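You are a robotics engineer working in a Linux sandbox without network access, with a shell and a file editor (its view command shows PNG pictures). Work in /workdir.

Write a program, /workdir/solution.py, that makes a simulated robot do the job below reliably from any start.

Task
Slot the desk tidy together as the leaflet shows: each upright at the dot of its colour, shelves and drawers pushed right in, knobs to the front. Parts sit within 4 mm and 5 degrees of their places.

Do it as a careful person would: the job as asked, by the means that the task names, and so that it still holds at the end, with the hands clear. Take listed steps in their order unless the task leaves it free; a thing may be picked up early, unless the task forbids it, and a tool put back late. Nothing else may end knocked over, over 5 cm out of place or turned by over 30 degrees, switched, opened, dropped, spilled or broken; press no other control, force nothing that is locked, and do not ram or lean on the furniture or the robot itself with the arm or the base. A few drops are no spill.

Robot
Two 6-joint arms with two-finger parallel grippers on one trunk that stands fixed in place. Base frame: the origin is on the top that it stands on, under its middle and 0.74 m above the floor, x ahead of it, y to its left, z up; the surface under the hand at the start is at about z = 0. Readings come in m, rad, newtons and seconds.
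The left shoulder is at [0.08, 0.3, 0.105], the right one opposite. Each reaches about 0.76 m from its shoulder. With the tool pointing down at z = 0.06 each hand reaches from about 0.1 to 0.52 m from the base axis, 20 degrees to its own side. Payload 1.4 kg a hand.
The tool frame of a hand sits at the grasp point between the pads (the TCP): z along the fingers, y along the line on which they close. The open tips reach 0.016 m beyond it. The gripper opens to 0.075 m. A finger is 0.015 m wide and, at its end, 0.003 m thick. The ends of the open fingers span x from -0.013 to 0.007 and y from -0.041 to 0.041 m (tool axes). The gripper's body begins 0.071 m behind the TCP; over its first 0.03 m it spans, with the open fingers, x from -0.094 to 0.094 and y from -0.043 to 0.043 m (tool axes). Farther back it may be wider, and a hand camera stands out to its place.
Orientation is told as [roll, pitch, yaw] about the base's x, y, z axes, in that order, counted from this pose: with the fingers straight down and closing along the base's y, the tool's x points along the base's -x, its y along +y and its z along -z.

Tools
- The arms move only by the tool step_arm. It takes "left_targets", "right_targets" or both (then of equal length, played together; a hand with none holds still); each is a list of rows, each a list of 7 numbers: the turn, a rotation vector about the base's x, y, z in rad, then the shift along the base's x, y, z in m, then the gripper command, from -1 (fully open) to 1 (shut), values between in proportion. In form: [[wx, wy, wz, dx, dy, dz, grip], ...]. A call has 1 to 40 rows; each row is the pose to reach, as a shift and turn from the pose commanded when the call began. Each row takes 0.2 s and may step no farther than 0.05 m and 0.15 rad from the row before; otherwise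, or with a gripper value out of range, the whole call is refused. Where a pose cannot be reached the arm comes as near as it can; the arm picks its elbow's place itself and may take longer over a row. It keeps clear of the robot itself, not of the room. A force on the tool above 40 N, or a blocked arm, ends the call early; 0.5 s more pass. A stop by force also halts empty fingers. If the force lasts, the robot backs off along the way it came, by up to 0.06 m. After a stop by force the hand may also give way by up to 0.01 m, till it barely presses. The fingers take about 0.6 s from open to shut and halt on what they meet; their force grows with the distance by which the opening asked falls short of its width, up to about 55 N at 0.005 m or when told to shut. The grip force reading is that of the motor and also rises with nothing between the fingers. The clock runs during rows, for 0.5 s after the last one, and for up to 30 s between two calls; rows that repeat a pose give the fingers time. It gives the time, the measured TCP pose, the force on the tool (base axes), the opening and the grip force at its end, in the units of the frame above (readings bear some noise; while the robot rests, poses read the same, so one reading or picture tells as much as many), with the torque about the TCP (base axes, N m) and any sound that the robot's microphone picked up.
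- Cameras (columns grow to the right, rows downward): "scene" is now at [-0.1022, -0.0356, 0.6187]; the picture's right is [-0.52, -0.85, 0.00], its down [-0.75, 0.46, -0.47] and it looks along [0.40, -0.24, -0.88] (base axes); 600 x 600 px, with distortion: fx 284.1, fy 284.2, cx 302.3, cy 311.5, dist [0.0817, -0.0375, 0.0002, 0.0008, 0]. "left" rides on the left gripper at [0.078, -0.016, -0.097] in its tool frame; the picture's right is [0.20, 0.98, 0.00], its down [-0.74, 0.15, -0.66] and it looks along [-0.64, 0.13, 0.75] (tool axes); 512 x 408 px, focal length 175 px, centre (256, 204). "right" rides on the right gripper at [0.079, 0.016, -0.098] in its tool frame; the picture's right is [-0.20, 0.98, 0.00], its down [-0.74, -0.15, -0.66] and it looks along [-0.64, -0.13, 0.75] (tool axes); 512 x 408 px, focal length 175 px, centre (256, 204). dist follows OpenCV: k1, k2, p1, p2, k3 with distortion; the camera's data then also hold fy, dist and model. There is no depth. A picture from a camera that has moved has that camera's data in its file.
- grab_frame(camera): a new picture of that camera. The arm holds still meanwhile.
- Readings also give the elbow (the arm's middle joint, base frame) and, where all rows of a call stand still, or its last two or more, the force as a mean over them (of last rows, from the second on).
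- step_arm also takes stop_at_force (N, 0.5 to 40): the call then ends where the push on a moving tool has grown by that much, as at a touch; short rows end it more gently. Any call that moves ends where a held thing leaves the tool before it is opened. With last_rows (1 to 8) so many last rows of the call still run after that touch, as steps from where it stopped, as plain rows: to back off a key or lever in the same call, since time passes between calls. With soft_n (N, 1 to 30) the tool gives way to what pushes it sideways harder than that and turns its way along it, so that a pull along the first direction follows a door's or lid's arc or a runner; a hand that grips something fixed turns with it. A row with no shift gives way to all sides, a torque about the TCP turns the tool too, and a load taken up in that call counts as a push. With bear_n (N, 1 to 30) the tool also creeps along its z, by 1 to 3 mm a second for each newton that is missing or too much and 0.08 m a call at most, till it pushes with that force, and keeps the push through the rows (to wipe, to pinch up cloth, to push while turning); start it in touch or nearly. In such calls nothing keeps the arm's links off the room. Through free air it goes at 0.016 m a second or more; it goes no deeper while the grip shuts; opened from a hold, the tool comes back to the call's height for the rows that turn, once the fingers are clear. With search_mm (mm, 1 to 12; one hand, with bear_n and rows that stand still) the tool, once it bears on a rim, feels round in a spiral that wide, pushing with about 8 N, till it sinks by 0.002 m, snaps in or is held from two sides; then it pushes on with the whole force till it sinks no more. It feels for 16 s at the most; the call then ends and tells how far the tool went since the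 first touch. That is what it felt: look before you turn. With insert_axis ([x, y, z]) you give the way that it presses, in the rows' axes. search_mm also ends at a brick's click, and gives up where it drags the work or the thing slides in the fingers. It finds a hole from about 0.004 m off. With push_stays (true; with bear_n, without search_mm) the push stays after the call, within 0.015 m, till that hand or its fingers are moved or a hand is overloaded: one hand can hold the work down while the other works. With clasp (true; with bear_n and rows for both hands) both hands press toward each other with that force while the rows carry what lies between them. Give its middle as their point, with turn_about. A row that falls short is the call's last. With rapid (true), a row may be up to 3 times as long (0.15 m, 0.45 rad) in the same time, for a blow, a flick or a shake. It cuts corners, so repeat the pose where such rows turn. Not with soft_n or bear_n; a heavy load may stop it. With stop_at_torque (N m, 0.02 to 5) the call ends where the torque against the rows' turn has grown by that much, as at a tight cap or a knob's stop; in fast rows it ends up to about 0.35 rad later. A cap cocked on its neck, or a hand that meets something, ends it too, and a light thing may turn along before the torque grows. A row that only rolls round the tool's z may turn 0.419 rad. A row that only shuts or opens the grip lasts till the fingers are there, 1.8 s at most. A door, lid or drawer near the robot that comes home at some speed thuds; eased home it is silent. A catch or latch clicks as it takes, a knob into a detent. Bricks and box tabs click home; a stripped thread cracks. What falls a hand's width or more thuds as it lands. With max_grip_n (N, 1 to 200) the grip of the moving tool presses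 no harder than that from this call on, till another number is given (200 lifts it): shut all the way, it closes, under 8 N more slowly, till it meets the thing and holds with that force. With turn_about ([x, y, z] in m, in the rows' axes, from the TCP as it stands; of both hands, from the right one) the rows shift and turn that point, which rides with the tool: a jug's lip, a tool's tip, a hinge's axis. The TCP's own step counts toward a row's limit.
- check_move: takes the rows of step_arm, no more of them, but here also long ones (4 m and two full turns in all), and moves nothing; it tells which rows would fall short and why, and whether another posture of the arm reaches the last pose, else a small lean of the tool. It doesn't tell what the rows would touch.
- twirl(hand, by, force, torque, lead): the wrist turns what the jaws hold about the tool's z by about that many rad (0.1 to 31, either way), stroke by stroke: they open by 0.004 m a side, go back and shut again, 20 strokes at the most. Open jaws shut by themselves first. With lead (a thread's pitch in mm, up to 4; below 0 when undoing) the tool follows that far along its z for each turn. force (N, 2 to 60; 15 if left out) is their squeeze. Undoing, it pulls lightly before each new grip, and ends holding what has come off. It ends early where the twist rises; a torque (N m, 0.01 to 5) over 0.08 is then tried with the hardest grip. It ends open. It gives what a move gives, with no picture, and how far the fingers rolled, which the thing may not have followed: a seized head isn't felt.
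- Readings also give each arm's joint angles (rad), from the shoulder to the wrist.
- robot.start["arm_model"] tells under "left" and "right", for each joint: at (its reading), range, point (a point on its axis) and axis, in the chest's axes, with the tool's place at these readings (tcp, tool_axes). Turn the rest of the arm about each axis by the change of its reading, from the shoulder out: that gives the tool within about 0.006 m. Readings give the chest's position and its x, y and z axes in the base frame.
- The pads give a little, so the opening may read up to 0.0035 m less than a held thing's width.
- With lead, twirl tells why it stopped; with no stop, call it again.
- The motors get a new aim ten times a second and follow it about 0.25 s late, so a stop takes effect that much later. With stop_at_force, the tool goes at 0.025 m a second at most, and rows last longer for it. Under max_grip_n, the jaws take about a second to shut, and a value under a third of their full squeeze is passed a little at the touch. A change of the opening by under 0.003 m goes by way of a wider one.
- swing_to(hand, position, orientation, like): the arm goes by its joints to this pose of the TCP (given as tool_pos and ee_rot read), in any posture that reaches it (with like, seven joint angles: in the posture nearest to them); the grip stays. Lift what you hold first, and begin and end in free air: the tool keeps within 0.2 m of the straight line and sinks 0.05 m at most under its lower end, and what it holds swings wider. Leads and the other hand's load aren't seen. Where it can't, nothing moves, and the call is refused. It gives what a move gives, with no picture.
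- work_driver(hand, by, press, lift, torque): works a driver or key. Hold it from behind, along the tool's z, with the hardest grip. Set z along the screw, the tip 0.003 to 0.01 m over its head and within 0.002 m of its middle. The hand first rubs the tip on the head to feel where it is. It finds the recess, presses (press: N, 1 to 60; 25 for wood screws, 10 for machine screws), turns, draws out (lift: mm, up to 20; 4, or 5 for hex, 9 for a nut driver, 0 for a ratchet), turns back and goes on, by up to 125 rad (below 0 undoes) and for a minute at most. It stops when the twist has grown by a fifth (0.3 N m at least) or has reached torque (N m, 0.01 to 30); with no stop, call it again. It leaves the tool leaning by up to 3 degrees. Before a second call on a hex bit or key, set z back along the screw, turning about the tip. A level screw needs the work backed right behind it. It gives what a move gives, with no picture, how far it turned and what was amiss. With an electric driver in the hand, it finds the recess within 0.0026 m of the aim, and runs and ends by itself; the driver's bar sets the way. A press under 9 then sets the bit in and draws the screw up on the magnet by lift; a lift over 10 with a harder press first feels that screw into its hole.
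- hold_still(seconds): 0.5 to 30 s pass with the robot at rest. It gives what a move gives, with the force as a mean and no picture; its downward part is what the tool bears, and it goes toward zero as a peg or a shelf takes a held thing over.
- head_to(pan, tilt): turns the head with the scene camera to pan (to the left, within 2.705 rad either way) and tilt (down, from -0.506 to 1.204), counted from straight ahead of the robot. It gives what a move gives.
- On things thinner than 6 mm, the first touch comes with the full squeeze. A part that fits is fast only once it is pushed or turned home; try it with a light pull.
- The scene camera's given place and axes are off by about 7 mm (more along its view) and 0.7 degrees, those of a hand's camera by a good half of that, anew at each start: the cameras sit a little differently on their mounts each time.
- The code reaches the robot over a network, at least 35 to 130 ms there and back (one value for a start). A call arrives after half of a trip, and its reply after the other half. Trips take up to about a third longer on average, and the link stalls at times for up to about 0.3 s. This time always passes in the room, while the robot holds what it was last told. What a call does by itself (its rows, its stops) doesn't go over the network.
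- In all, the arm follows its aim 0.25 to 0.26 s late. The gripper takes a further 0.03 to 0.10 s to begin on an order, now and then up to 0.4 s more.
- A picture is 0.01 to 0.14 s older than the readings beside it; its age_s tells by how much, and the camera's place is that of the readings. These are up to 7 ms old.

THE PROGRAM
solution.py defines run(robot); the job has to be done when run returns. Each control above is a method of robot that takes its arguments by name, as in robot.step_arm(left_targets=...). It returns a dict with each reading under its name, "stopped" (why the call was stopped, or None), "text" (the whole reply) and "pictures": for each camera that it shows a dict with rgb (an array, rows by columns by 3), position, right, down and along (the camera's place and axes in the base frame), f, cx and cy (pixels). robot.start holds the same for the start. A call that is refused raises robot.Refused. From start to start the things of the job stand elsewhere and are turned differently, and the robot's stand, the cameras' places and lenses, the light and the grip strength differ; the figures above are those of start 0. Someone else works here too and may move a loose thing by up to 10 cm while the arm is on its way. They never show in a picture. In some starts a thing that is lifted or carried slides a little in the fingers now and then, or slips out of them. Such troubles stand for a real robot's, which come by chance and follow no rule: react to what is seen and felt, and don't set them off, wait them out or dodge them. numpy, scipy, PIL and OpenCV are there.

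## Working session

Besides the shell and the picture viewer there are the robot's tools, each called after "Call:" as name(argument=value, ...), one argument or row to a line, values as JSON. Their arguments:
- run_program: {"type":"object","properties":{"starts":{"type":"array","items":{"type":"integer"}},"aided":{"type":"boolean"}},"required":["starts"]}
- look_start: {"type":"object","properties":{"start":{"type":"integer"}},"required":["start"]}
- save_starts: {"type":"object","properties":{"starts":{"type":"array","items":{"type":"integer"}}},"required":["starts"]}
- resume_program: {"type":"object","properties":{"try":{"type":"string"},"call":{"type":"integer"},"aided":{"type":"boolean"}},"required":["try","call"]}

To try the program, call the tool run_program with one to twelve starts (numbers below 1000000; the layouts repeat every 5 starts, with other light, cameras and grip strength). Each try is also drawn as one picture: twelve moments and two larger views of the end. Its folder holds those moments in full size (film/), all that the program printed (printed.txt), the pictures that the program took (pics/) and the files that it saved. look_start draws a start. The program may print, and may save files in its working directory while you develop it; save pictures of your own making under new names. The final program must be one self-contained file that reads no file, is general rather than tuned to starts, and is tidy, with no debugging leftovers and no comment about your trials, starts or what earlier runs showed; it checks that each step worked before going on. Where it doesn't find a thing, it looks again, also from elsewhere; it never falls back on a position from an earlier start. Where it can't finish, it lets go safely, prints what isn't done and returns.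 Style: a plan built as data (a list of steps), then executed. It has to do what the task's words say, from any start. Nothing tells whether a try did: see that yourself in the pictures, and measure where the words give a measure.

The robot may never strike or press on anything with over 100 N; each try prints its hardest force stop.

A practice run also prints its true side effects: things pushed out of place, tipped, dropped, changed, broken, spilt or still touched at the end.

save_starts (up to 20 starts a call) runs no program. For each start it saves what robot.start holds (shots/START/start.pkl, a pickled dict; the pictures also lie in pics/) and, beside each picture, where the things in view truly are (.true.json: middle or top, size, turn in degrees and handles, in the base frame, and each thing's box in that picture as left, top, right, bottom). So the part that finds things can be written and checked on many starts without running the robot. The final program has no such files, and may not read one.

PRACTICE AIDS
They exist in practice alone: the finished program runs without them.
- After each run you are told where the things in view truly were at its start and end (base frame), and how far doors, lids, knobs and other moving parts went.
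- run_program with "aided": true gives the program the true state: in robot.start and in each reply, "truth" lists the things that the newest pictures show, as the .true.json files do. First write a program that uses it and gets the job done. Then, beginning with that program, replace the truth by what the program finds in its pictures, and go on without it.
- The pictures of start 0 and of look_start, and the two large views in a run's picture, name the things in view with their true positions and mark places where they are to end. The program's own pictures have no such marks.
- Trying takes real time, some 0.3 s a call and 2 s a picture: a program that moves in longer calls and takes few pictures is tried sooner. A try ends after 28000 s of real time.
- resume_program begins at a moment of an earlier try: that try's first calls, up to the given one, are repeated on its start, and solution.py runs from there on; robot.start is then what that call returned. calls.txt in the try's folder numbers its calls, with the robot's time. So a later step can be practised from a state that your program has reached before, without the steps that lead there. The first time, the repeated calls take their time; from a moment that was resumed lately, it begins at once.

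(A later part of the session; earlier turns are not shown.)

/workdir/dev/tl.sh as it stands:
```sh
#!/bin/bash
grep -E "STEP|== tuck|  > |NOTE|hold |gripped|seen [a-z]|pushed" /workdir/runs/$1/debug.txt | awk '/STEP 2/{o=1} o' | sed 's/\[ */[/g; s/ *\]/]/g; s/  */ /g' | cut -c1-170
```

Call:
run_program(
  starts=[0,6,2,3,4,7,8,9],
  aided=true,
)

```text
start 0: the program ran to its end; ended at 654 s after 416 calls; force stops 0; side effects: none; picture: runs/016_start0/film.png
truly, at the start (base frame, m): desk tidy base middle [0.257, -0.309, 0.01], turned -95.0 degrees; red-dot upright middle [0.324, -0.507, 0.077], turned -90.0 degrees; yellow-dot upright middle [0.324, -0.583, 0.077], turned -90.0 degrees; green-dot upright middle [0.324, -0.468, 0.077], turned -90.0 degrees; blue-dot upright middle [0.324, -0.545, 0.077], turned -90.0 degrees; back board middle [0.456, -0.064, 0.065], turned -93.0 degrees; panda rail middle [0.42, -0.063, 0.039], turned -93.0 degrees; lemon panel middle [0.384, -0.061, 0.042], turned -93.0 degrees; small shelf board middle [0.134, 0.071, 0.017], turned -65.0 degrees; small shelf board middle [0.171, -0.009, 0.017], turned -65.0 degrees; small shelf board middle [0.209, -0.088, 0.017], turned -65.0 degrees; pink mini drawer middle [0.18, -0.607, 0.018], turned -117.0 degrees; green mini drawer middle [0.194, -0.76, 0.018], turned -120.0 degrees; purple mini drawer middle [0.452, -0.693, 0.018], turned -85.0 degrees; short board holder middle [0.327, -0.526, 0.01], turned -90.0 degrees; long board holder middle [0.42, -0.063, 0.01], turned -93.0 degrees
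truly, at the end (base frame, m): desk tidy base middle [0.309, -0.325, 0.01], turned -151.0 degrees; red-dot upright middle [0.392, -0.276, 0.077], turned -151.0 degrees; yellow-dot upright middle [0.34, -0.305, 0.077], turned -151.0 degrees; green-dot upright middle [0.275, -0.34, 0.077], turned -151.0 degrees; blue-dot upright middle [0.223, -0.369, 0.077], turned -151.0 degrees; back board middle [0.331, -0.365, 0.065], turned -151.0 degrees; panda rail middle [0.321, -0.347, 0.154], turned -151.0 degrees; lemon panel middle [0.195, -0.312, 0.035], turned -39.0 degrees; small shelf board middle [0.134, 0.071, 0.017], turned -65.0 degrees; small shelf board middle [0.171, -0.009, 0.017], turned -65.0 degrees; small shelf board middle [0.209, -0.088, 0.017], turned -65.0 degrees; pink mini drawer middle [0.18, -0.607, 0.018], turned -117.0 degrees; purple mini drawer middle [0.452, -0.693, 0.018], turned -85.0 degrees; short board holder middle [0.327, -0.526, 0.01], turned -90.0 degrees; long board holder middle [0.42, -0.063, 0.01], turned -93.0 degrees; desk tidy leaflet middle [0.632, -0.382, 0.133], turned -97.0 degrees
Stopped: the lemon panel does not show in the tidy. Not done: slide the lemon panel down the middle; push in the left shelf; push in the lower right shelf; push in the upper right shelf; push in the pink drawer; push in the mint drawer; push in the purple drawer

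start 6: the program ran to its end; ended at 87 s after 36 calls; force stops 0; side effects: none; picture: runs/016_start6/film.png
truly, at the start (base frame, m): desk tidy base middle [0.297, 0.102, 0.01], turned -74.0 degrees; red-dot upright middle [0.307, -0.114, 0.077], turned -65.0 degrees; yellow-dot upright middle [0.34, -0.183, 0.077], turned -65.0 degrees; green-dot upright middle [0.292, -0.08, 0.077], turned -65.0 degrees; blue-dot upright middle [0.323, -0.149, 0.077], turned -65.0 degrees; back board middle [0.423, 0.403, 0.065], turned -89.0 degrees; panda rail middle [0.387, 0.402, 0.039], turned -89.0 degrees; lemon panel middle [0.351, 0.402, 0.042], turned -89.0 degrees; small shelf board middle [0.163, 0.462, 0.017], turned -69.0 degrees; small shelf board middle [0.194, 0.38, 0.017], turned -69.0 degrees; small shelf board middle [0.225, 0.297, 0.017], turned -69.0 degrees; pink mini drawer middle [0.205, -0.274, 0.018], turned -92.0 degrees; green mini drawer middle [0.276, -0.393, 0.018], turned -54.0 degrees; purple mini drawer middle [0.416, -0.303, 0.018], turned -103.0 degrees; long board holder middle [0.387, 0.402, 0.01], turned -89.0 degrees; short board holder middle [0.318, -0.13, 0.01], turned -65.0 degrees
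truly, at the end (base frame, m): desk tidy base middle [0.317, 0.119, 0.01], turned -74.0 degrees; red-dot upright middle [0.307, -0.114, 0.077], turned -65.0 degrees; yellow-dot upright middle [0.34, -0.183, 0.077], turned -65.0 degrees; green-dot upright middle [0.292, -0.08, 0.077], turned -65.0 degrees; blue-dot upright middle [0.323, -0.149, 0.077], turned -65.0 degrees; back board middle [0.423, 0.403, 0.065], turned -89.0 degrees; panda rail middle [0.387, 0.402, 0.039], turned -89.0 degrees; lemon panel middle [0.351, 0.402, 0.042], turned -89.0 degrees; small shelf board middle [0.163, 0.462, 0.017], turned -69.0 degrees; small shelf board middle [0.194, 0.38, 0.017], turned -69.0 degrees; small shelf board middle [0.225, 0.297, 0.017], turned -69.0 degrees; pink mini drawer middle [0.205, -0.274, 0.018], turned -92.0 degrees; green mini drawer middle [0.276, -0.393, 0.018], turned -54.0 degrees; purple mini drawer middle [0.416, -0.303, 0.018], turned -103.0 degrees; short board holder middle [0.318, -0.13, 0.01], turned -65.0 degrees; desk tidy leaflet middle [0.558, 0.026, 0.133], turned -91.0 degrees
Stopped: no hand can bring the back board to its place. Not done: stand the back board in the base; stand the red upright at its dot; stand the yellow upright at its dot; stand the green upright at its dot; stand the blue upright at its dot; slot the panda rail over the uprights; slide the lemon panel down the middle; push in the left shelf; push in the lower right shelf; push in the upper right shelf; push in the pink drawer; push in the mint drawer; push in the purple drawer

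start 2: the program ran to its end; ended at 578 s after 369 calls; force stops 0; side effects: none; picture: runs/016_start2/film.png
truly, at the start (base frame, m): desk tidy base middle [0.248, 0.089, 0.01], turned -84.0 degrees; red-dot upright middle [0.199, -0.124, 0.077], turned -88.0 degrees; yellow-dot upright middle [0.202, -0.2, 0.077], turned -88.0 degrees; green-dot upright middle [0.197, -0.086, 0.077], turned -88.0 degrees; blue-dot upright middle [0.2, -0.162, 0.077], turned -88.0 degrees; back board middle [0.452, 0.361, 0.065], turned -94.0 degrees; panda rail middle [0.416, 0.364, 0.039], turned -94.0 degrees; lemon panel middle [0.38, 0.366, 0.042], turned -94.0 degrees; small shelf board middle [0.232, 0.453, 0.017], turned -85.0 degrees; small shelf board middle [0.24, 0.366, 0.017], turned -85.0 degrees; small shelf board middle [0.248, 0.278, 0.017], turned -85.0 degrees; pink mini drawer middle [0.224, -0.276, 0.018], turned -92.0 degrees; green mini drawer middle [0.199, -0.367, 0.018], turned -89.0 degrees; purple mini drawer middle [0.362, -0.252, 0.018], turned -83.0 degrees; long board holder middle [0.416, 0.364, 0.01], turned -94.0 degrees; shelf rest middle [0.24, 0.366, 0.007], turned -85.0 degrees
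truly, at the end (base frame, m): desk tidy base middle [0.283, 0.102, 0.01], turned -66.0 degrees; red-dot upright middle [0.241, 0.189, 0.077], turned -66.0 degrees; yellow-dot upright middle [0.266, 0.135, 0.077], turned -66.0 degrees; green-dot upright middle [0.295, 0.068, 0.077], turned -66.0 degrees; blue-dot upright middle [0.301, -0.027, 0.071], turned -66.0 degrees; back board middle [0.325, 0.121, 0.065], turned -66.0 degrees; panda rail middle [0.416, 0.364, 0.039], turned -94.0 degrees; lemon panel middle [0.38, 0.366, 0.042], turned -94.0 degrees; small shelf board middle [0.232, 0.453, 0.017], turned -85.0 degrees; small shelf board middle [0.24, 0.366, 0.017], turned -85.0 degrees; small shelf board middle [0.248, 0.278, 0.017], turned -85.0 degrees; pink mini drawer middle [0.224, -0.276, 0.018], turned -92.0 degrees; green mini drawer middle [0.199, -0.367, 0.018], turned -89.0 degrees; purple mini drawer middle [0.362, -0.252, 0.018], turned -83.0 degrees; shelf rest middle [0.24, 0.366, 0.007], turned -85.0 degrees; short board holder middle [0.202, -0.143, 0.01], turned -88.0 degrees
Stopped: the blue upright does not show in the tidy. Not done: stand the blue upright at its dot; slot the panda rail over the uprights; slide the lemon panel down the middle; push in the left shelf; push in the lower right shelf; push in the upper right shelf; push in the pink drawer; push in the mint drawer; push in the purple drawer

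start 3: the program ran to its end; ended at 1382 s after 883 calls; force stops 0; side effects: none; picture: runs/016_start3/film.png
truly, at the start (base frame, m): desk tidy base middle [0.247, 0.114, 0.01], turned -91.0 degrees; red-dot upright middle [0.227, -0.102, 0.077], turned -73.0 degrees; yellow-dot upright middle [0.249, -0.175, 0.077], turned -73.0 degrees; green-dot upright middle [0.216, -0.065, 0.077], turned -73.0 degrees; blue-dot upright middle [0.238, -0.138, 0.077], turned -73.0 degrees; back board middle [0.457, 0.387, 0.065], turned -90.0 degrees; panda rail middle [0.421, 0.387, 0.039], turned -90.0 degrees; lemon panel middle [0.385, 0.387, 0.042], turned -90.0 degrees; small shelf board middle [0.203, 0.491, 0.017], turned -77.0 degrees; small shelf board middle [0.223, 0.405, 0.017], turned -77.0 degrees; small shelf board middle [0.244, 0.32, 0.017], turned -77.0 degrees; pink mini drawer middle [0.22, -0.269, 0.018], turned -87.0 degrees; green mini drawer middle [0.197, -0.368, 0.018], turned -118.0 degrees; purple mini drawer middle [0.405, -0.18, 0.018], turned -102.0 degrees; long board holder middle [0.421, 0.387, 0.01], turned -90.0 degrees; shelf rest middle [0.223, 0.405, 0.007], turned -77.0 degrees
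truly, at the end (base frame, m): desk tidy base middle [0.279, 0.129, 0.01], turned -67.0 degrees; red-dot upright middle [0.239, 0.217, 0.077], turned -67.0 degrees; yellow-dot upright middle [0.262, 0.161, 0.077], turned -67.0 degrees; green-dot upright middle [0.29, 0.094, 0.077], turned -67.0 degrees; blue-dot upright middle [0.314, 0.039, 0.077], turned -67.0 degrees; back board middle [0.321, 0.146, 0.065], turned -67.0 degrees; panda rail middle [0.302, 0.139, 0.154], turned -67.0 degrees; lemon panel middle [0.242, 0.114, 0.057], turned -67.0 degrees; small shelf board middle [0.251, 0.19, 0.061], turned -67.0 degrees; small shelf board middle [0.302, 0.067, 0.061], turned -67.0 degrees; small shelf board middle [0.302, 0.067, 0.106], turned -67.0 degrees; pink mini drawer middle [0.22, -0.269, 0.018], turned -87.0 degrees; green mini drawer middle [0.246, 0.187, 0.038], turned -67.0 degrees; purple mini drawer middle [0.366, -0.268, 0.018], turned -104.0 degrees; shelf rest middle [0.223, 0.405, 0.007], turned -77.0 degrees; short board holder middle [0.235, -0.12, 0.01], turned -74.0 degrees
Stopped: the pink drawer does not show in the tidy. Not done: push in the pink drawer; push in the mint drawer; push in the purple drawer

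start 4: the program ran to its end; ended at 1279 s after 810 calls; force stops 0; side effects: none; picture: runs/016_start4/film.png
truly, at the start (base frame, m): desk tidy base middle [0.259, 0.105, 0.01], turned -112.0 degrees; red-dot upright middle [0.136, -0.113, 0.077], turned -68.0 degrees; yellow-dot upright middle [0.164, -0.184, 0.077], turned -68.0 degrees; green-dot upright middle [0.122, -0.078, 0.077], turned -68.0 degrees; blue-dot upright middle [0.15, -0.148, 0.077], turned -68.0 degrees; back board middle [0.42, 0.413, 0.065], turned -75.0 degrees; panda rail middle [0.386, 0.404, 0.039], turned -75.0 degrees; lemon panel middle [0.351, 0.395, 0.042], turned -75.0 degrees; small shelf board middle [0.209, 0.471, 0.017], turned -101.0 degrees; small shelf board middle [0.192, 0.385, 0.017], turned -101.0 degrees; small shelf board middle [0.175, 0.298, 0.017], turned -101.0 degrees; pink mini drawer middle [0.237, -0.275, 0.018], turned -94.0 degrees; green mini drawer middle [0.254, -0.379, 0.018], turned -55.0 degrees; purple mini drawer middle [0.48, -0.176, 0.018], turned -73.0 degrees; long board holder middle [0.386, 0.404, 0.01], turned -75.0 degrees; desk tidy leaflet middle [0.61, 0.181, 0.133], turned -86.0 degrees
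truly, at the end (base frame, m): desk tidy base middle [0.335, 0.093, 0.01], turned -79.0 degrees; red-dot upright middle [0.314, 0.187, 0.077], turned -79.0 degrees; yellow-dot upright middle [0.325, 0.128, 0.077], turned -79.0 degrees; green-dot upright middle [0.339, 0.056, 0.077], turned -79.0 degrees; blue-dot upright middle [0.35, -0.003, 0.077], turned -79.0 degrees; back board middle [0.382, 0.101, 0.065], turned -79.0 degrees; panda rail middle [0.36, 0.097, 0.154], turned -79.0 degrees; lemon panel middle [0.296, 0.084, 0.057], turned -79.0 degrees; small shelf board middle [0.322, 0.158, 0.061], turned -79.0 degrees; small shelf board middle [0.345, 0.027, 0.061], turned -79.0 degrees; small shelf board middle [0.348, 0.028, 0.106], turned -79.0 degrees; pink mini drawer middle [0.316, 0.156, 0.038], turned -79.0 degrees; green mini drawer middle [0.254, -0.379, 0.018], turned -55.0 degrees; purple mini drawer middle [0.48, -0.176, 0.018], turned -73.0 degrees; shelf rest middle [0.192, 0.385, 0.007], turned -101.0 degrees; short board holder middle [0.145, -0.129, 0.01], turned -68.0 degrees
Stopped: the pink drawer does not go right in. Not done: push in the pink drawer; push in the mint drawer; push in the purple drawer

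start 7: the program ran to its end; ended at 715 s after 483 calls; force stops 0; side effects: none; picture: runs/016_start7/film.png
truly, at the start (base frame, m): desk tidy base middle [0.248, 0.089, 0.01], turned -84.0 degrees; red-dot upright middle [0.199, -0.124, 0.077], turned -88.0 degrees; yellow-dot upright middle [0.202, -0.2, 0.077], turned -88.0 degrees; green-dot upright middle [0.197, -0.086, 0.077], turned -88.0 degrees; blue-dot upright middle [0.2, -0.162, 0.077], turned -88.0 degrees; back board middle [0.452, 0.361, 0.065], turned -94.0 degrees; panda rail middle [0.416, 0.364, 0.039], turned -94.0 degrees; lemon panel middle [0.38, 0.366, 0.042], turned -94.0 degrees; small shelf board middle [0.232, 0.453, 0.017], turned -85.0 degrees; small shelf board middle [0.24, 0.366, 0.017], turned -85.0 degrees; small shelf board middle [0.248, 0.278, 0.017], turned -85.0 degrees; pink mini drawer middle [0.224, -0.276, 0.018], turned -92.0 degrees; green mini drawer middle [0.199, -0.367, 0.018], turned -89.0 degrees; purple mini drawer middle [0.362, -0.252, 0.018], turned -83.0 degrees; long board holder middle [0.416, 0.364, 0.01], turned -94.0 degrees; shelf rest middle [0.24, 0.366, 0.007], turned -85.0 degrees
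truly, at the end (base frame, m): desk tidy base middle [0.275, 0.099, 0.01], turned -66.0 degrees; red-dot upright middle [0.233, 0.186, 0.077], turned -66.0 degrees; yellow-dot upright middle [0.258, 0.132, 0.077], turned -66.0 degrees; green-dot upright middle [0.287, 0.065, 0.077], turned -66.0 degrees; blue-dot upright middle [0.312, 0.01, 0.077], turned -66.0 degrees; back board middle [0.317, 0.117, 0.065], turned -66.0 degrees; panda rail middle [0.298, 0.109, 0.154], turned -66.0 degrees; lemon panel middle [0.239, 0.083, 0.057], turned -66.0 degrees; small shelf board middle [0.232, 0.453, 0.017], turned -85.0 degrees; small shelf board middle [0.24, 0.366, 0.017], turned -85.0 degrees; small shelf board middle [0.248, 0.278, 0.017], turned -85.0 degrees; pink mini drawer middle [0.224, -0.276, 0.018], turned -92.0 degrees; green mini drawer middle [0.199, -0.367, 0.018], turned -89.0 degrees; purple mini drawer middle [0.362, -0.252, 0.018], turned -83.0 degrees; shelf rest middle [0.24, 0.366, 0.007], turned -85.0 degrees; short board holder middle [0.202, -0.143, 0.01], turned -88.0 degrees
Stopped: the lemon panel does not show in the tidy. Not done: slide the lemon panel down the middle; push in the left shelf; push in the lower right shelf; push in the upper right shelf; push in the pink drawer; push in the mint drawer; push in the purple drawer

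start 8: the program ran to its end; ended at 697 s after 472 calls; force stops 0; side effects: none; picture: runs/016_start8/film.png
truly, at the start (base frame, m): desk tidy base middle [0.247, 0.114, 0.01], turned -91.0 degrees; red-dot upright middle [0.227, -0.102, 0.077], turned -73.0 degrees; yellow-dot upright middle [0.249, -0.175, 0.077], turned -73.0 degrees; green-dot upright middle [0.216, -0.065, 0.077], turned -73.0 degrees; blue-dot upright middle [0.238, -0.138, 0.077], turned -73.0 degrees; back board middle [0.457, 0.387, 0.065], turned -90.0 degrees; panda rail middle [0.421, 0.387, 0.039], turned -90.0 degrees; lemon panel middle [0.385, 0.387, 0.042], turned -90.0 degrees; small shelf board middle [0.203, 0.491, 0.017], turned -77.0 degrees; small shelf board middle [0.223, 0.405, 0.017], turned -77.0 degrees; small shelf board middle [0.244, 0.32, 0.017], turned -77.0 degrees; pink mini drawer middle [0.22, -0.269, 0.018], turned -87.0 degrees; green mini drawer middle [0.197, -0.368, 0.018], turned -118.0 degrees; purple mini drawer middle [0.405, -0.18, 0.018], turned -102.0 degrees; long board holder middle [0.421, 0.387, 0.01], turned -90.0 degrees; shelf rest middle [0.223, 0.405, 0.007], turned -77.0 degrees
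truly, at the end (base frame, m): desk tidy base middle [0.281, 0.143, 0.01], turned -67.0 degrees; red-dot upright middle [0.24, 0.231, 0.077], turned -67.0 degrees; yellow-dot upright middle [0.264, 0.176, 0.077], turned -67.0 degrees; green-dot upright middle [0.293, 0.109, 0.077], turned -66.0 degrees; blue-dot upright middle [0.317, 0.054, 0.077], turned -67.0 degrees; back board middle [0.323, 0.161, 0.065], turned -67.0 degrees; panda rail middle [0.304, 0.153, 0.154], turned -67.0 degrees; lemon panel middle [0.244, 0.128, 0.057], turned -67.0 degrees; small shelf board middle [0.203, 0.491, 0.017], turned -77.0 degrees; small shelf board middle [0.223, 0.405, 0.017], turned -77.0 degrees; small shelf board middle [0.244, 0.32, 0.017], turned -77.0 degrees; pink mini drawer middle [0.22, -0.269, 0.018], turned -87.0 degrees; green mini drawer middle [0.197, -0.368, 0.018], turned -118.0 degrees; purple mini drawer middle [0.405, -0.18, 0.018], turned -102.0 degrees; shelf rest middle [0.223, 0.405, 0.007], turned -77.0 degrees; short board holder middle [0.235, -0.119, 0.01], turned -73.0 degrees
Stopped: the lemon panel does not show in the tidy. Not done: slide the lemon panel down the middle; push in the left shelf; push in the lower right shelf; push in the upper right shelf; push in the pink drawer; push in the mint drawer; push in the purple drawer

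start 9: the program ran to its end; ended at 738 s after 448 calls; force stops 0; side effects: none; picture: runs/016_start9/film.png
truly, at the start (base frame, m): desk tidy base middle [0.259, 0.105, 0.01], turned -112.0 degrees; red-dot upright middle [0.136, -0.113, 0.077], turned -68.0 degrees; yellow-dot upright middle [0.164, -0.184, 0.077], turned -68.0 degrees; green-dot upright middle [0.122, -0.078, 0.077], turned -68.0 degrees; blue-dot upright middle [0.15, -0.148, 0.077], turned -68.0 degrees; back board middle [0.42, 0.413, 0.065], turned -75.0 degrees; panda rail middle [0.386, 0.404, 0.039], turned -75.0 degrees; lemon panel middle [0.351, 0.395, 0.042], turned -75.0 degrees; small shelf board middle [0.209, 0.471, 0.017], turned -101.0 degrees; small shelf board middle [0.192, 0.385, 0.017], turned -101.0 degrees; small shelf board middle [0.175, 0.298, 0.017], turned -101.0 degrees; pink mini drawer middle [0.237, -0.275, 0.018], turned -94.0 degrees; green mini drawer middle [0.254, -0.379, 0.018], turned -55.0 degrees; purple mini drawer middle [0.48, -0.176, 0.018], turned -73.0 degrees; long board holder middle [0.386, 0.404, 0.01], turned -75.0 degrees; desk tidy leaflet middle [0.61, 0.181, 0.133], turned -86.0 degrees
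truly, at the end (base frame, m): desk tidy base middle [0.325, 0.09, 0.01], turned -76.0 degrees; red-dot upright middle [0.298, 0.182, 0.077], turned -76.0 degrees; yellow-dot upright middle [0.313, 0.124, 0.077], turned -76.0 degrees; green-dot upright middle [0.331, 0.053, 0.077], turned -76.0 degrees; blue-dot upright middle [0.346, -0.005, 0.077], turned -76.0 degrees; back board middle [0.369, 0.101, 0.065], turned -76.0 degrees; panda rail middle [0.349, 0.096, 0.154], turned -76.0 degrees; lemon panel middle [0.286, 0.079, 0.057], turned -76.0 degrees; small shelf board middle [0.209, 0.471, 0.017], turned -101.0 degrees; small shelf board middle [0.192, 0.385, 0.017], turned -101.0 degrees; small shelf board middle [0.175, 0.298, 0.017], turned -101.0 degrees; pink mini drawer middle [0.237, -0.275, 0.018], turned -94.0 degrees; green mini drawer middle [0.254, -0.379, 0.018], turned -55.0 degrees; purple mini drawer middle [0.48, -0.176, 0.018], turned -73.0 degrees; desk tidy leaflet middle [0.61, 0.181, 0.133], turned -86.0 degrees; short board holder middle [0.145, -0.13, 0.01], turned -68.0 degrees
Stopped: the lemon panel does not show in the tidy. Not done: slide the lemon panel down the middle; push in the left shelf; push in the lower right shelf; push in the upper right shelf; push in the pink drawer; push in the mint drawer; push in the purple drawer
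```

```bash
cd /workdir; for s in 0 2 3 4 7 8 9; do echo "== $s: $(grep -E 'STEP|== tuck' runs/016_start$s/debug.txt | awk '/STEP/{printf " | %s:", $3} /tuck/{printf "t"}')"; done; dev/tl.sh 016_start4 | awk '/STEP 8/{o=1} o' | cut -c1-150
```

```text
== 0:  | 0: | 1: | 2:t | 3:t | 4:tt | 5:t | 6:t | 7:t | 8:t
== 2:  | 0: | 1: | 2:tt | 3:ttt | 4:t | 5:t | 6:t
== 3:  | 0: | 1: | 2:tttt | 3:t | 4:tttt | 5:t | 6:t | 7:t | 8:t | 9:t | 10:t | 11:t | 12:t
== 4:  | 0: | 1: | 2:tt | 3:t | 4:ttt | 5:tt | 6:t | 7:t | 8:t | 9:t | 10:t | 11:t | 12:t
== 7:  | 0: | 1: | 2:t | 3:tt | 4:tt | 5:t | 6:t | 7:tt | 8:t
== 8:  | 0: | 1: | 2:t | 3:t | 4:ttt | 5:tt | 6:t | 7:t | 8:tt
== 9:  | 0: | 1: | 2:t | 3:t | 4:t | 5:ttt | 6:t | 7:t | 8:tt
 617.2 STEP 8 slide the lemon panel down the middle 
 617.2 hold slide the lemon panel down the middle lemon panel left 0 76 0.25
 633.4 gripped lemon panel [-1.46 0.19 -0.63 -0.25 -0.13 0.13] 0.0055
 636.5 == tuck lemon panel 0 [1 1 1]
 658.2 > hover [-2.63 0.92 -9.92 -0.3 1.66 -0.07] F [0.9 1.3 -0.8] seen [-1.24 1.45 -10.1 -0.42 1.75 0.19]
 660.5 > touch [-4.64 0.14 -0.98 -0.08 1.87 -0.23] F [1.2 1.7 -1.7] seen [-2.75 -0.54 -1.14 -0.13 1.89 0.06]
 664.4 > slide [0.35 -0.09 0.52 -0. 1.53 -0.21] F [-2.5 -2.2 2.2] seen [0.07 0.72 -0.05 -0.24 1.63 -0.15]
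 666.8 > untilt [-1.62 -2.38 10.34 0.73 1.91 -0.28] F [1.3 1.7 -1.8] seen [-1.01 -1.34 9.93 0.77 1.92 -0.]
 669.5 > work in [-2.86 -4.16 21.12 0.96 0.6 -0.26] F [0.4 1.1 -1.7] seen [-0.68 0.49 20.72 0.74 0.64 0.06]
 672.2 > work in [-2.88 -3.72 31.74 0.18 -0.17 -0.37] F [-1.6 -1.6 2.3] seen [-0.86 0.93 31.55 0.09 -0.21 -0.24]
 675.0 > work in [-3.55 -3.01 45.86 0.17 0.03 -0.36] F [-0.7 0.2 -1.9] seen [-0.74 1.22 44.96 -0.15 -0.16 -0.11]
 677.7 > work in [-3.24 -2.81 63.61 0.13 -0.33 -0.4] F [0.1 0.4 -0.8] seen [-1.54 -3.77 67.17 2.9 -0.62 -0.05]
 680.4 > work in [-3.46 -2.25 82.16 0.01 -0.23 -0.46] F [0.3 0.8 -1.6] seen [-1.53 -0.99 82.62 -0.27 -1.01 -0.36]
 685.6 seen lemon panel [-0.06 -0.07 0.06 0.52 0.46 0.33]
 695.2 STEP 9 push in the left shelf 
 695.2 hold push in the left shelf shelf 1 left 1 42 0.23
 711.3 gripped shelf 1 [-2.02 0.54 -0.92 -0.56 -0.52 0.25] 0.0557
 714.4 == tuck shelf 1 0 [1 1 1]
 736.1 > hover [-2.65 0.44 -5.34 -0.03 7.06 -0.06] F [1.7 0.9 0.5] seen [-2.2 0.99 -5.33 -0.18 6.93 -0.22]
 738.1 > touch [0.3 1.16 1.72 0.2 6.52 -0.69] F [0.6 2.1 -1.2] seen [0.29 1.16 1.61 0.19 6.71 -0.72]
 742.0 > slide [1.84 0.19 2.49 0.32 6.86 -0.53] F [-2.3 0.7 -1.7] seen [0.77 -0.12 2.41 0.28 7.5 -0.37]
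 744.2 > untilt [2.17 0.81 7.93 -0.11 2.21 -0.34] F [1.8 2.9 -1.3] seen [0.31 0.64 7.54 -0.27 3.03 -0.24]
 746.8 > work in [1.98 0.4 12.88 0.11 0.42 -0.14] F [-0.2 -1. -0.1] seen [0.07 0.13 12.1 -0.03 1.35 -0.13]
 749.5 > work in [1.28 0.21 17.38 -0.04 0.62 -0.31] F [-0.5 -3.1 -0.9] seen [-1.06 -0.63 16.51 0.04 1.26 -0.39]
 752.1 > work in [1.07 -0.29 21.39 -0.04 0.06 -0.69] F [0.3 -2.9 -0.] seen [-1.94 -0.5 19.72 -0.15 0.71 -0.76]
 754.8 > work in [1.66 -0.23 26.78 -0.01 0.03 -0.52] F [-0.5 -1.9 -0.4] seen [-1.37 -0.48 24.99 -0.09 0.51 -0.58]
 757.5 > work in [1.78 -0.08 31.71 -0.14 -0.18 -0.57] F [-1. -1.8 -0.6] seen [-1.7 -0.29 29.71 -0.34 0.21 -0.69]
 760.1 > work in [2.27 0.06 38.51 0.01 -0.34 -0.4] F [-1.3 -2. -0.9] seen [-1.53 -0.08 36.19 -0.22 0.21 -0.55]
 762.8 > work in [2.12 0.23 40.65 0.15 -0.59 -0.51] F [-2.4 -2.7 -2.2] seen [-1.34 -0.19 38.43 -0.01 0.26 -0.49]
 765.5 > work in [1.78 0.33 40.94 0. -0.65 -0.39] F [-3.1 -2.2 -2.1] seen [-1.92 -0.15 38.37 -0.39 -0.24 -0.53]
 768.2 > work in [2.04 0.58 41.03 -0.05 -0.29 -0.18] F [-0.6 -2.6 -2.] seen [-1.31 -0.45 39.28 0.1 0.65 0.16]
 771.1 > work in [1.27 1.19 42.74 -0.09 0.05 0.09] F [-2. -3.9 -2.4] seen [-2. 0.17 39.38 -0.59 0.45 -0.2]
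 775.6 seen shelf 1 [-0.06 -48.95 -0.15 1.1 0.08 0.01]
 799.7 seen shelf 1 [0.19 -48.64 0.2 0.63 0.18 0.24]
 804.4 > nudge 45.7 [0.3 -3.7 -1.4]
 806.9 > nudge 57.4 [-0.7 -3.4 -0.2]
 809.3 > nudge 65.7 [-0.2 -3. -2.1]
 811.7 > nudge 74.2 [-0.5 -3.8 -0.7]
 814.2 > nudge 83.6 [-0.7 -3.5 -1.]
 816.6 > nudge 92.9 [-0. -3.9 -1.8]
 816.6 pushed shelf 1 41.3 92.9 [-0.8 -4.2 0.]
 819.3 seen shelf 1 [0.04 -0.88 0.25 -0.43 0.08 0.04]
 819.3 STEP 10 push in the lower right shelf 
 819.3 hold push in the lower right shelf shelf 2 left 1 42 0.24
 846.6 gripped shelf 2 [-1.44 0.24 -1.33 0.19 -0.14 -0.06] 0.0557
 860.6 hold push in the lower right shelf shelf 2 left 1 42 0.24
 872.4 gripped shelf 2 [-0.35 0.66 0.11 0.04 0.01 0.09] 0.0557
 875.4 == tuck shelf 2 0 [1 1 1]
 896.6 > hover [-3.57 -1.03 -5.13 -0.4 7.15 0.36] F [-2.1 -0.5 0.1] seen [-2.94 -1.23 -4.43 -0.36 7.38 0.18]
 898.6 > touch [-3.22 -1.2 1.58 0.12 7. 0.25] F [-0.4 -0.2 -1.4] seen [-2.68 -1.49 1.92 0.28 7.38 0.01]
 902.4 > slide [-0.9 0.2 3.21 0.34 7.09 -0.11] F [-3.1 -0.2 -1.4] seen [-0.87 0.2 3.9 0.26 7.38 -0.27]
 904.6 > untilt [-1.04 1.26 9.68 0.22 2.21 0.07] F [2. 2.5 -0.4] seen [-1.2 1.09 9.88 0.2 2.96 -0.3]
 907.1 > work in [-1.26 1.23 16.1 -0.09 0.94 0.34] F [-0.7 -3.4 0.7] seen [-0.86 1.09 16.43 -0.18 1.56 -0.23]
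 909.8 > work in [-1.94 1.56 22.53 0.06 0.56 -0.07] F [0.2 -3. -0.8] seen [-0.97 1.11 22.55 0.03 1.05 -0.65]
 912.4 > work in [-1.67 1.31 27.59 0.3 0.13 0.01] F [-0.1 -3.5 -1.7] seen [-0.7 1.25 27.45 0.27 0.7 -0.53]
 915.0 > work in [-1.34 0.75 34.88 0.2 -0.05 0.31] F [-1.2 -2.8 -0.1] seen [-0.63 0.99 34.47 0.13 0.37 -0.2]
 917.6 > work in [-1.41 1.22 41.89 0.13 -0.36 0.11] F [-0.6 -3.5 -0.1] seen [-0.76 0.75 41.29 0.32 0.05 -0.34]
 921.8 seen shelf 2 [-0.95 -52.45 0.2 2.74 -0.12 -0.61]
 930.2 seen shelf 2 [-0.69 -50.6 0.72 1.71 0.05 -0.39]
 935.0 > nudge 46.3 [-0.4 -2.9 -2.1]
 937.4 > nudge 58.0 [-0.7 -3.1 -2.5]
 939.8 > nudge 69.8 [-0.3 -3. -0.4]
 942.2 > nudge 82.1 [-0.1 -3.7 -0.4]
 944.6 > nudge 93.4 [-0.2 -3.8 -0.4]
 944.6 pushed shelf 2 39.3 93.4 [0.5 -3.8 0.2]
 947.6 seen shelf 2 [0.3 6.69 -0.23 0.23 0.42 0.32]
 958.9 STEP 11 push in the upper right shelf 
 958.9 hold push in the upper right shelf shelf 3 left 0 72 0.25
 975.6 gripped shelf 3 [-0.13 0.31 -0.41 0.05 -0.1 -0.17] 0.0554
 990.0 hold push in the upper right shelf shelf 3 left 0 72 0.25
1007.0 gripped shelf 3 [-1.11 -0.63 0.23 -0.07 -0.12 0.56] 0.0559
1009.9 == tuck shelf 3 0 [1 1 1]
1032.1 > hover [-2.83 0.25 -5.75 0.14 6.97 -0.09] F [1.5 1.1 -0.6] seen [-2.14 0.62 -6.56 0.16 7.29 -0.18]
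1034.2 > touch [-2.45 -0.94 1.88 0.11 6.95 0.16] F [-0.5 -3.5 -1.1] seen [-2.06 -0.55 1.74 -0.08 7.21 0.06]
1038.1 > slide [-0.28 -1.17 3.33 -0.04 7.02 0.3] F [-2.9 -0.6 -1.2] seen [-0.64 -0.78 3.44 -0.28 7.84 0.03]
1040.3 > untilt [-0.77 0.25 10.99 -0.21 2.39 0.01] F [1.2 1.8 -0.4] seen [-1.63 0.81 10.66 -0.29 3.16 -0.2]
1043.0 > work in [-1.19 0.13 16.73 -0.34 0.7 0.33] F [-0.7 -3.6 -1.5] seen [-1.54 0.67 16.54 -0.38 1.25 0.15]
1045.7 > work in [-1.58 0.8 24.22 -0.55 0.55 0.13] F [0.1 -3. -0.8] seen [-2.14 0.79 24.07 -0.64 0.91 -0.09]
1048.3 > work in [-1.85 0.8 31.64 -0.31 0.33 -0.05] F [0.2 -3.5 -1.8] seen [-1.76 1.09 31.43 -0.48 0.66 -0.25]
1051.0 > work in [-1.32 0.12 43.35 -0.26 0.2 0.33] F [-0.2 -2.2 0.4] seen [-1.31 1.02 43.03 -0.34 0.35 0.15]
1053.7 > work in [-1.35 0.83 57.02 -0.33 0.08 0.2] F [-0.3 -3. -0.5] seen [-0.98 1.02 56.84 -0.49 0.27 -0.05]
1056.4 > work in [-1.28 0.19 75.05 -0.28 -0.21 0.24] F [-0.3 -2.9 0.1] seen [-0.86 0.45 75.11 -0.36 -0.19 -0.04]
1060.6 seen shelf 3 [-0.41 -16.2 -1.3 2.76 -0.21 -0.31]
1069.3 seen shelf 3 [-0.15 2.77 -0.67 3.04 -0.39 -0.15]
1074.9 > nudge 95.2 [0.7 -2.5 -2.]
1074.9 pushed shelf 3 92.5 95.2 [-1.4 -2.9 -0.7]
1077.8 seen shelf 3 [0.06 0.14 -0.02 -0.47 -0.15 0.04]
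1089.4 STEP 12 push in the pink drawer 
1089.4 hold push in the pink drawer pink drawer right 0 40 0.25
1104.1 gripped pink drawer [-1.04 -0.66 0.11 -0.06 -0.12 -0.36] 0.0482
1118.6 hold push in the pink drawer pink drawer right 0 40 0.25
1132.1 gripped pink drawer [0.35 -1.22 -0.46 0.03 0.2 0.5] 0.0482
1135.0 == tuck pink drawer 0 [1 1 1]
1152.6 > hover [-0.89 -3.82 -6.64 -0.17 4.93 0.23] F [1.1 2. -0.2] seen [0.08 -3.17 -5.91 -0.23 4.68 0.43]
1156.2 > touch [-4.43 -6.21 3.03 0.3 5.03 -0.64] F [3.1 0.3 -0.9] seen [-4.05 -5.53 2.89 -0.16 4.87 -0.48]
1160.0 > slide [1.7 -3.04 5.05 0.08 4.66 0.08] F [-4.1 -0.2 0.9] seen [1.45 -2.25 5.16 0.01 4.52 0.2]
1162.3 > untilt [2.02 -4.29 11.43 0.29 1.4 -0.11] F [3.3 1.6 -2.5] seen [1.62 -3.08 11.52 0.36 1.28 0.31]
1164.9 > work in [1.85 -4.92 15.04 -0.04 0.32 -0.02] F [3.9 2.1 -2.2] seen [1.91 -3.63 15.19 0.22 0.16 0.47]
1167.6 > work in [1.82 -4.39 20.52 0.09 -0.32 -0.11] F [4. 1.7 -2.] seen [1.69 -2.99 20.68 0.14 -0.57 0.33]
1170.2 > work in [1.87 -4.45 26.57 -0.11 -0.23 0.14] F [4.4 1.7 -2.6] seen [1.74 -3.17 26.35 -0.05 -0.35 0.6]
1172.9 > work in [1.84 -4.15 34.9 -0. -0.56 -0.21] F [3.7 2.6 -2.2] seen [1.7 -3.39 34.73 0.15 -0.91 0.31]
1175.6 > work in [2.06 -3.93 41.9 -0.27 -0.34 -0.11] F [3.3 2.2 -3.7] seen [1.59 -3.19 41.52 -0.17 -0.73 0.39]
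1180.5 seen pink drawer [0.56 -46.74 -0.5 0.84 -0. 0.15]
1190.6 seen pink drawer [0.85 -45.87 0.51 -0.07 -0.19 0.32]
1199.2 > nudge 49.0 [-1.6 0. -0.4]
1201.6 > nudge 58.7 [-1.4 -0.9 -0.9]
1204.0 > nudge 70.3 [-0.5 -0.1 -0.9]
1206.4 > nudge 81.9 [-2.3 -1.3 -0.4]
1208.8 > nudge 92.5 [-1. -1.2 0.]
1208.8 pushed pink drawer 43.1 92.5 [-0.2 1. 1.2]
1211.8 seen pink drawer [-0.61 -2.59 0.37 -0.28 0.03 -0.48]
1235.6 seen pink drawer [0.2 -9.63 0.34 -0.14 0.15 0.32]
1240.3 > nudge 83.7 [0.8 -0.7 -1.2]
1242.7 > nudge 90.6 [0.3 -1.8 -2.8]
1242.7 pushed pink drawer 79.4 90.6 [-2.6 -0.9 1.8]
1245.4 seen pink drawer [0.38 -10.32 0.11 -0.06 0.04 0.28]
1247.5 seen pink drawer [0.5 -10.4 0.11 -0.03 -0.1 0.24]
1251.4 > nudge 83.2 [0.3 -0.8 -0.9]
1253.8 > nudge 91.7 [-0.9 -2.6 -3.8]
1253.8 pushed pink drawer 78.6 91.7 [-3.9 0. 2.6]
1256.8 seen pink drawer [0.39 -9.84 0.08 -0.02 -0.07 0.28]
1259.0 seen pink drawer [0.45 -10. 0.1 -0.02 -0.02 0.31]
1262.8 > nudge 86.1 [0.8 -1.7 -1.3]
1265.1 > nudge 92.3 [-0.2 -3. -5.3]
1265.1 pushed pink drawer 79.0 92.3 [-5.2 -1. 3.]
1267.9 seen pink drawer [0.38 -9.28 0.03 0.04 -0.15 0.25]
1270.1 seen pink drawer [0.47 -9.67 0.08 0.02 -0.01 0.32]
1274.0 > nudge 86.4 [0.3 -1.1 -1.3]
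1276.4 > nudge 93.9 [-0.4 -3.1 -4.1]
1276.4 pushed pink drawer 79.3 93.9 [-4.1 -0.5 3.1]
```

```bash
cd /workdir && echo "--- 0"; dev/tl.sh 016_start0 | awk '/STEP 8/{o=1} o' | cut -c1-150;  echo "--- 2"; dev/tl.sh 016_start2 | awk '/STEP 6/{o=1} o' | cut -c1-150; echo "--- 3"; dev/tl.sh 016_start3 | awk '/STEP 12/{o=1} o' | cut -c1-150; tail -12 runs/016_start3/debug.txt | cut -c1-150; echo "--- 7"; tail -12 runs/016_start7/debug.txt | cut -c1-150
```

```text
--- 0
 567.6 STEP 8 slide the lemon panel down the middle 
 567.6 hold slide the lemon panel down the middle lemon panel right 1 76 0.21
 586.7 gripped lemon panel [3.31 0.88 5.83 -0.7 0.67 0.76] 0.0055
 590.0 == tuck lemon panel 0 [1 1 1]
 604.9 > hover [-1.38 0.13 -7.44 -0.05 1.55 -0.05] F [0.5 2.8 3.1] seen [-1.06 0.86 -7.39 -0.16 1.46 0.08]
 607.1 > touch [-0.78 -0.86 -0.79 -0.16 1.56 -0.05] F [0.8 -0.7 -2.] seen [-0.59 -0.36 -0.54 -0.22 1.58 0.19]
 611.0 > slide [2.77 -2.15 -1.87 -0.07 1.04 0.43] F [-2.4 0.8 2.] seen [1.69 -2.39 -1.63 -0.04 1.21 0.77]
 613.5 > untilt [3.44 -5.85 0.09 1.15 1.22 0.91] F [-0.4 -1.6 -4.2] seen [1.97 -2.38 -0.09 1.15 1.32 1.33]
 616.2 > sink [0.83 -5.33 1.82 1.03 2.03 0.49] F [-0.8 -0.9 -3.5] seen [-0.77 -2.24 1.11 1.03 1.92 0.73]
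 618.9 > sink [-1.06 -4.94 3.67 0.93 2.29 0.74] F [-1.4 -0.6 -3.7] seen [-2.84 -2.37 2.7 0.81 2.15 0.97]
 621.5 > work in [-4.12 -7.89 4.51 0.91 0.79 0.73] F [0.9 -0.6 -3.9] seen [-4.59 -3.39 4.59 0.93 1.05 1.04]
 624.2 > work in [-4.76 -8.42 4.16 0.5 0.1 0.24] F [0.4 0.7 -4.8] seen [-4.8 -4.05 4.45 0.68 0.22 0.56]
 627.0 > work in [-10.71 -4.33 10.72 -1.04 1.37 0.34] F [0.7 -1.4 -0.6] seen [-11.01 -5.05 11.3 -0.82 1.55 0.76]
 629.7 > work in [-12.67 -1.27 16.29 -1.04 0.66 0.09] F [0.5 -1.1 -1.2] seen [-11.82 -2.08 16.65 -0.8 1.03 0.46]
 632.4 > work in [-13.1 1.25 22.95 -0.88 0.39 0.07] F [0.5 -1.8 -1.1] seen [-11.98 0.12 23.52 -0.46 1.08 0.7]
 635.0 > work in [-14.85 4.36 32.2 -1.04 0.55 0.03] F [0.5 -1.7 -1.5] seen [-14.94 3.8 32.4 -0.91 0.76 0.4]
 637.7 > work in [-17.03 7.42 44.12 -0.82 0.49 0.12] F [0.2 -1. -1.4] seen [-16.97 6.89 44.23 -0.59 0.53 0.54]
 640.4 > work in [-18.85 10.46 58.27 -0.99 0.55 0.09] F [1.1 -1.2 -1.3] seen [-19.15 10.77 58.15 -0.64 0.65 0.49]
 643.4 > work in [-21.56 13.87 76.72 -0.86 0.74 0.43] F [0.5 -1. -1.1] seen [-21.57 11.32 76.4 -0.28 1.16 0.56]
--- 2
 491.2 STEP 6 stand the blue upright at its dot 
 491.2 hold stand the blue upright at its dot blue upright right 0 14 0.25
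 505.9 gripped blue upright [-0.37 0.59 -0.01 0.13 0.41 0.26] 0.0085
 509.1 == tuck blue upright 0 [1 1 1]
 530.0 > hover [-3.72 -0.56 -4.36 6.99 7.05 0.09] F [0.4 -0.2 2.4] seen [-1.27 -1.09 -3.59 7.05 6.91 -0.08]
 533.8 > touch [-2.98 -4.41 -5.68 7.13 7.18 0.25] F [-0.9 -2.1 -0.7] seen [-2.96 -4.36 -5.23 7.06 7.13 0.56]
 537.9 > slide [3.98 -3.06 -0.52 6.79 6.51 0.14] F [-2.5 -2.3 -3.8] seen [2.68 -2.64 -0.19 6.65 6.77 0.45]
 540.4 > untilt [16.51 -0.81 0.56 6.42 -0.03 0.34] F [2.2 3. 2.2] seen [18.46 -1.24 0.39 6.36 -0.03 0.13]
 543.3 > sink [17.09 -1.84 0.9 6.6 -0.18 -0.03] F [-0.6 -1.1 -1.3] seen [18.81 -1.85 0.75 6.55 -0.34 -0.16]
 546.0 > sink [17.41 -2.25 2.71 6.42 -0.29 -0.06] F [-1. -1. -0.5] seen [18.77 -2.09 2.94 6.32 -0.43 -0.1]
 547.8 > lift [23.27 0.8 5.44 5.99 0.14 -0.09] F [-1.3 -2.1 0.3] seen [23.1 1.23 6.52 5.81 0.26 0.26]
 550.6 > sweep [20.29 10.5 5.08 5.27 1.01 0.34] F [-2.1 -3.1 -0.6] seen [21.99 10.19 5.5 5.03 0.95 0.35]
 553.4 > work in [23.88 19.67 5.54 2.08 -0.09 0.18] F [2.1 3.5 2.9] seen [23.97 19.36 5.27 2.01 -0.01 0.38]
 556.1 > work in [28.07 32.73 13.44 0.35 -0.6 0.31] F [-2.5 -2.8 -0.8] seen [28.75 31.79 16.3 -0.19 -0.36 0.56]
--- 3
1187.7 STEP 12 push in the pink drawer 
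1187.7 hold push in the pink drawer pink drawer right 0 40 0.15
1200.0 hold push in the pink drawer pink drawer right 0 40 0.15
1210.9 gripped pink drawer [1.3 -1.6 -0.15 0.32 0.07 0.15] 0.048
1230.2 hold push in the pink drawer pink drawer right 0 40 0.15
1247.6 gripped pink drawer [-1.19 0.56 -0.59 -0.49 -0.12 0.18] 0.0483
1250.6 == tuck pink drawer 0 [1 1 1]
1277.5 > hover [0.09 -5.48 -6.26 -0.21 5.06 0.17] F [-0.7 0.6 0.2] seen [-0.82 -6.53 -8.09 -0.09 5.14 0.14]
1281.2 > touch [-6.5 -8. 1.84 0.79 5.42 -1.12] F [3.8 0.8 -2.1] seen [-7.68 -9.18 -0.86 0.77 5.7 -1.12]
1285.1 > slide [2.25 -4.1 4.14 0.46 4.9 -0.16] F [-2.3 -0.3 1.1] seen [0.12 -4.38 1.86 0.46 5.25 -0.15]
1287.3 > untilt [3.38 -6.72 5.97 0.36 1.81 -0.21] F [3.5 1.3 -5.1] seen [0.92 -7.49 3.4 0.48 2. -0.21]
1290.0 > sink [3.06 -3.55 6.22 0.13 1.67 0.14] F [2.9 1.3 -3.4] seen [1.17 -3.83 3.6 0.4 1.87 0.3]
1292.8 > sink [3.01 -4. 11.49 0.76 1.4 -0.05] F [4.3 3.8 -2.4] seen [1.12 -3.84 9.12 0.97 1.63 -0.01]
1295.5 > work in [2.24 -4.54 13.5 -0.04 0.58 0.15] F [5.2 2.9 -2.1] seen [0.93 -4.66 11.01 -0.17 0.93 0.18]
1298.2 > work in [1.87 -4.61 14.7 0.04 0.19 -0.09] F [4.4 3.8 -2.1] seen [0.4 -4.8 12.07 -0.07 0.71 -0.18]
1300.9 > work in [0.79 -4.28 16.29 0.04 0.08 -0.09] F [4.4 3.2 -2.6] seen [-0.59 -4.17 13.28 -0.02 0.62 -0.05]
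1303.6 > work in [0.77 -4.48 17.21 -0.02 -0.09 0.11] F [5.3 3.7 -2.6] seen [-0.58 -4.22 14.55 -0.18 0.37 0.16]
1306.3 > work in [0.72 -4.29 19.2 0.1 -0.27 -0.19] F [5.1 4. -3.1] seen [-0.68 -3.89 16.33 -0.03 0.36 0.06]
1309.1 > work in [1.44 -5. 21.2 -0.03 -0. 0.04] F [2.4 2.2 -2.5] seen [-0.15 -4.24 18.49 -0.21 0.56 0.37]
1311.8 > work in [1.65 -5.08 24.56 -0.16 0.23 0.02] F [5. 3.4 -2.9] seen [0.05 -5.07 21.5 -0.5 0.75 0.08]
1314.5 > work in [1.55 -5.18 28.88 -0.04 -0.04 -0.23] F [4.1 2.5 -2.9] seen [-0.41 -4.96 25.38 -0.64 0.67 -0.45]
1317.3 > work in [2. -4.57 33.33 -0.23 0.07 -0.26] F [3.2 3.3 -2.7] seen [-0.1 -4.48 29.87 -0.87 0.82 -0.3]
1320.0 > work in [2.73 -4.04 38.6 -0.35 -0.04 -0.28] F [3.8 3.5 -2.6] seen [0.37 -3.53 35.36 -0.79 0.66 -0.2]
1322.7 > work in [1.65 -4.02 38.65 -0.18 0.19 -0.38] F [2.1 3.5 -1.7] seen [-0.08 -3.5 35.96 -0.62 0.77 -0.25]
1325.4 > work in [0.91 -3.25 41.02 0.22 0.1 -0.16] F [4.1 2.1 -2.3] seen [-0.94 -2.13 38.22 -0.26 0.55 -0.06]
1330.3 seen pink drawer [-0.07 -48.55 -0.15 0.3 0.16 0.02]
1345.1 > nudge 44.2 [-0.3 -0.3 -0.2]
1347.5 > nudge 55.1 [0.5 -1.3 -0.6]
1349.9 > nudge 64.7 [-0.4 -0.5 -0.9]
1352.3 > nudge 74.5 [0.1 -0.8 -0.6]
1354.8 > nudge 83.6 [-0.5 0.1 -0.7]
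1357.2 > nudge 90.0 [2. -1.5 -2.]
1359.6 > nudge 90.3 [1.3 0.6 -1.2]
1359.6 pushed pink drawer 40.4 90.3 [-0.6 -1.7 -0.6]
1359.6   > nudge 90.3 [ 1.3  0.6 -1.2]
1359.6 pushed pink drawer 40.4 90.3 [-0.6 -1.7 -0.6]
1362.4 find right base 0.61 771 [-0.83  0.72  1.7   0.3   0.14 -0.65]
1362.4   learn base 0 1.1
1362.4   offsets [-0.92  0.55  0.4   1.02 -0.98 -0.8 ] place [278.25 128.02 -67.98] seen [-0.3   0.67  1.32  0.24  0.1  -0.12]
1362.4   refit pink drawer 0.02 48 [ 0.01 -0.02  0.05 -0.06 -0.03  0.02]
1362.4   refit pink drawer 0.19 70 [ -1.72  -0.43 -22.44  -1.02   3.8    0.47]
1362.4 travel right 0.025 4 1.15 [-0.4  -1.    1.9   0.67  1.57  0.  ]
1376.0 travel left 0.025 2 0.58 [ 0.66 -0.27  1.61  1.28  1.57 -0.  ]
1382.1 find left base 0.67 1138 [ 3.81 -2.    0.9  -0.5  -0.4   0.15]
1382.1   learn base 0 5.0
1382.1   offsets [ 0.4   0.3  -0.25  0.4   0.03 -0.29] place [279.19 127.49 -68.01] seen [ 2.17 -1.77  0.71 -0.35 -0.3   0.11]
--- 7
 709.8   offsets [ 1.11  0.04  0.15 -0.51  0.37 -2.46] place [274.32  96.76 -67.38] seen [ 0.83 -0.9   0.58 -0.2  -0.23 -0.03]
 709.8   refit lemon panel 0.0 0 [0. 0. 0. 0. 0. 0.]
 709.8   refit lemon panel 0.0 0 [0. 0. 0. 0. 0. 0.]
 709.8 travel left 0.025 2 0.18 [ 0.76 -0.21  1.57  1.26  1.57 -0.  ]
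 715.3 find left base 0.58 1124 [ 1.83  2.34  1.08  0.26 -0.38  0.29]
 715.3    candidate 0.32 0.09 1472 [ 315.  109.    0.   -0.   -0. -114.] [ 315.9   110.74   -0.47    0.38    0.03 -110.42]
 715.3    candidate 0.32 0.09 1371 [ 325.   79.    0.   -0.   -0. -102.] [332.61  77.91   0.2   -0.44  -0.13 -97.82]
 715.3    candidate 0.32 0.12 1240 [320.  79.   0.   0.   0. -90.] [322.13  81.64  -1.96  -0.01   0.8  -90.4 ]
 715.3    candidate 0.3 0.19 1223 [295.  89.   0.   0.   0. -78.] [289.08  91.15  -3.36  -0.35   0.24 -72.65]
 715.3 locate base 0.19 [289.08  91.15  -3.36  -0.35   0.24 -72.65]
 715.3   learn base 0 1.0
 715.3   offsets [ 1.13  0.08  0.15 -0.45  0.35 -2.47] place [274.47  96.89 -67.28] seen [ 1.48  1.69  0.78  0.2  -0.3   0.15]
```

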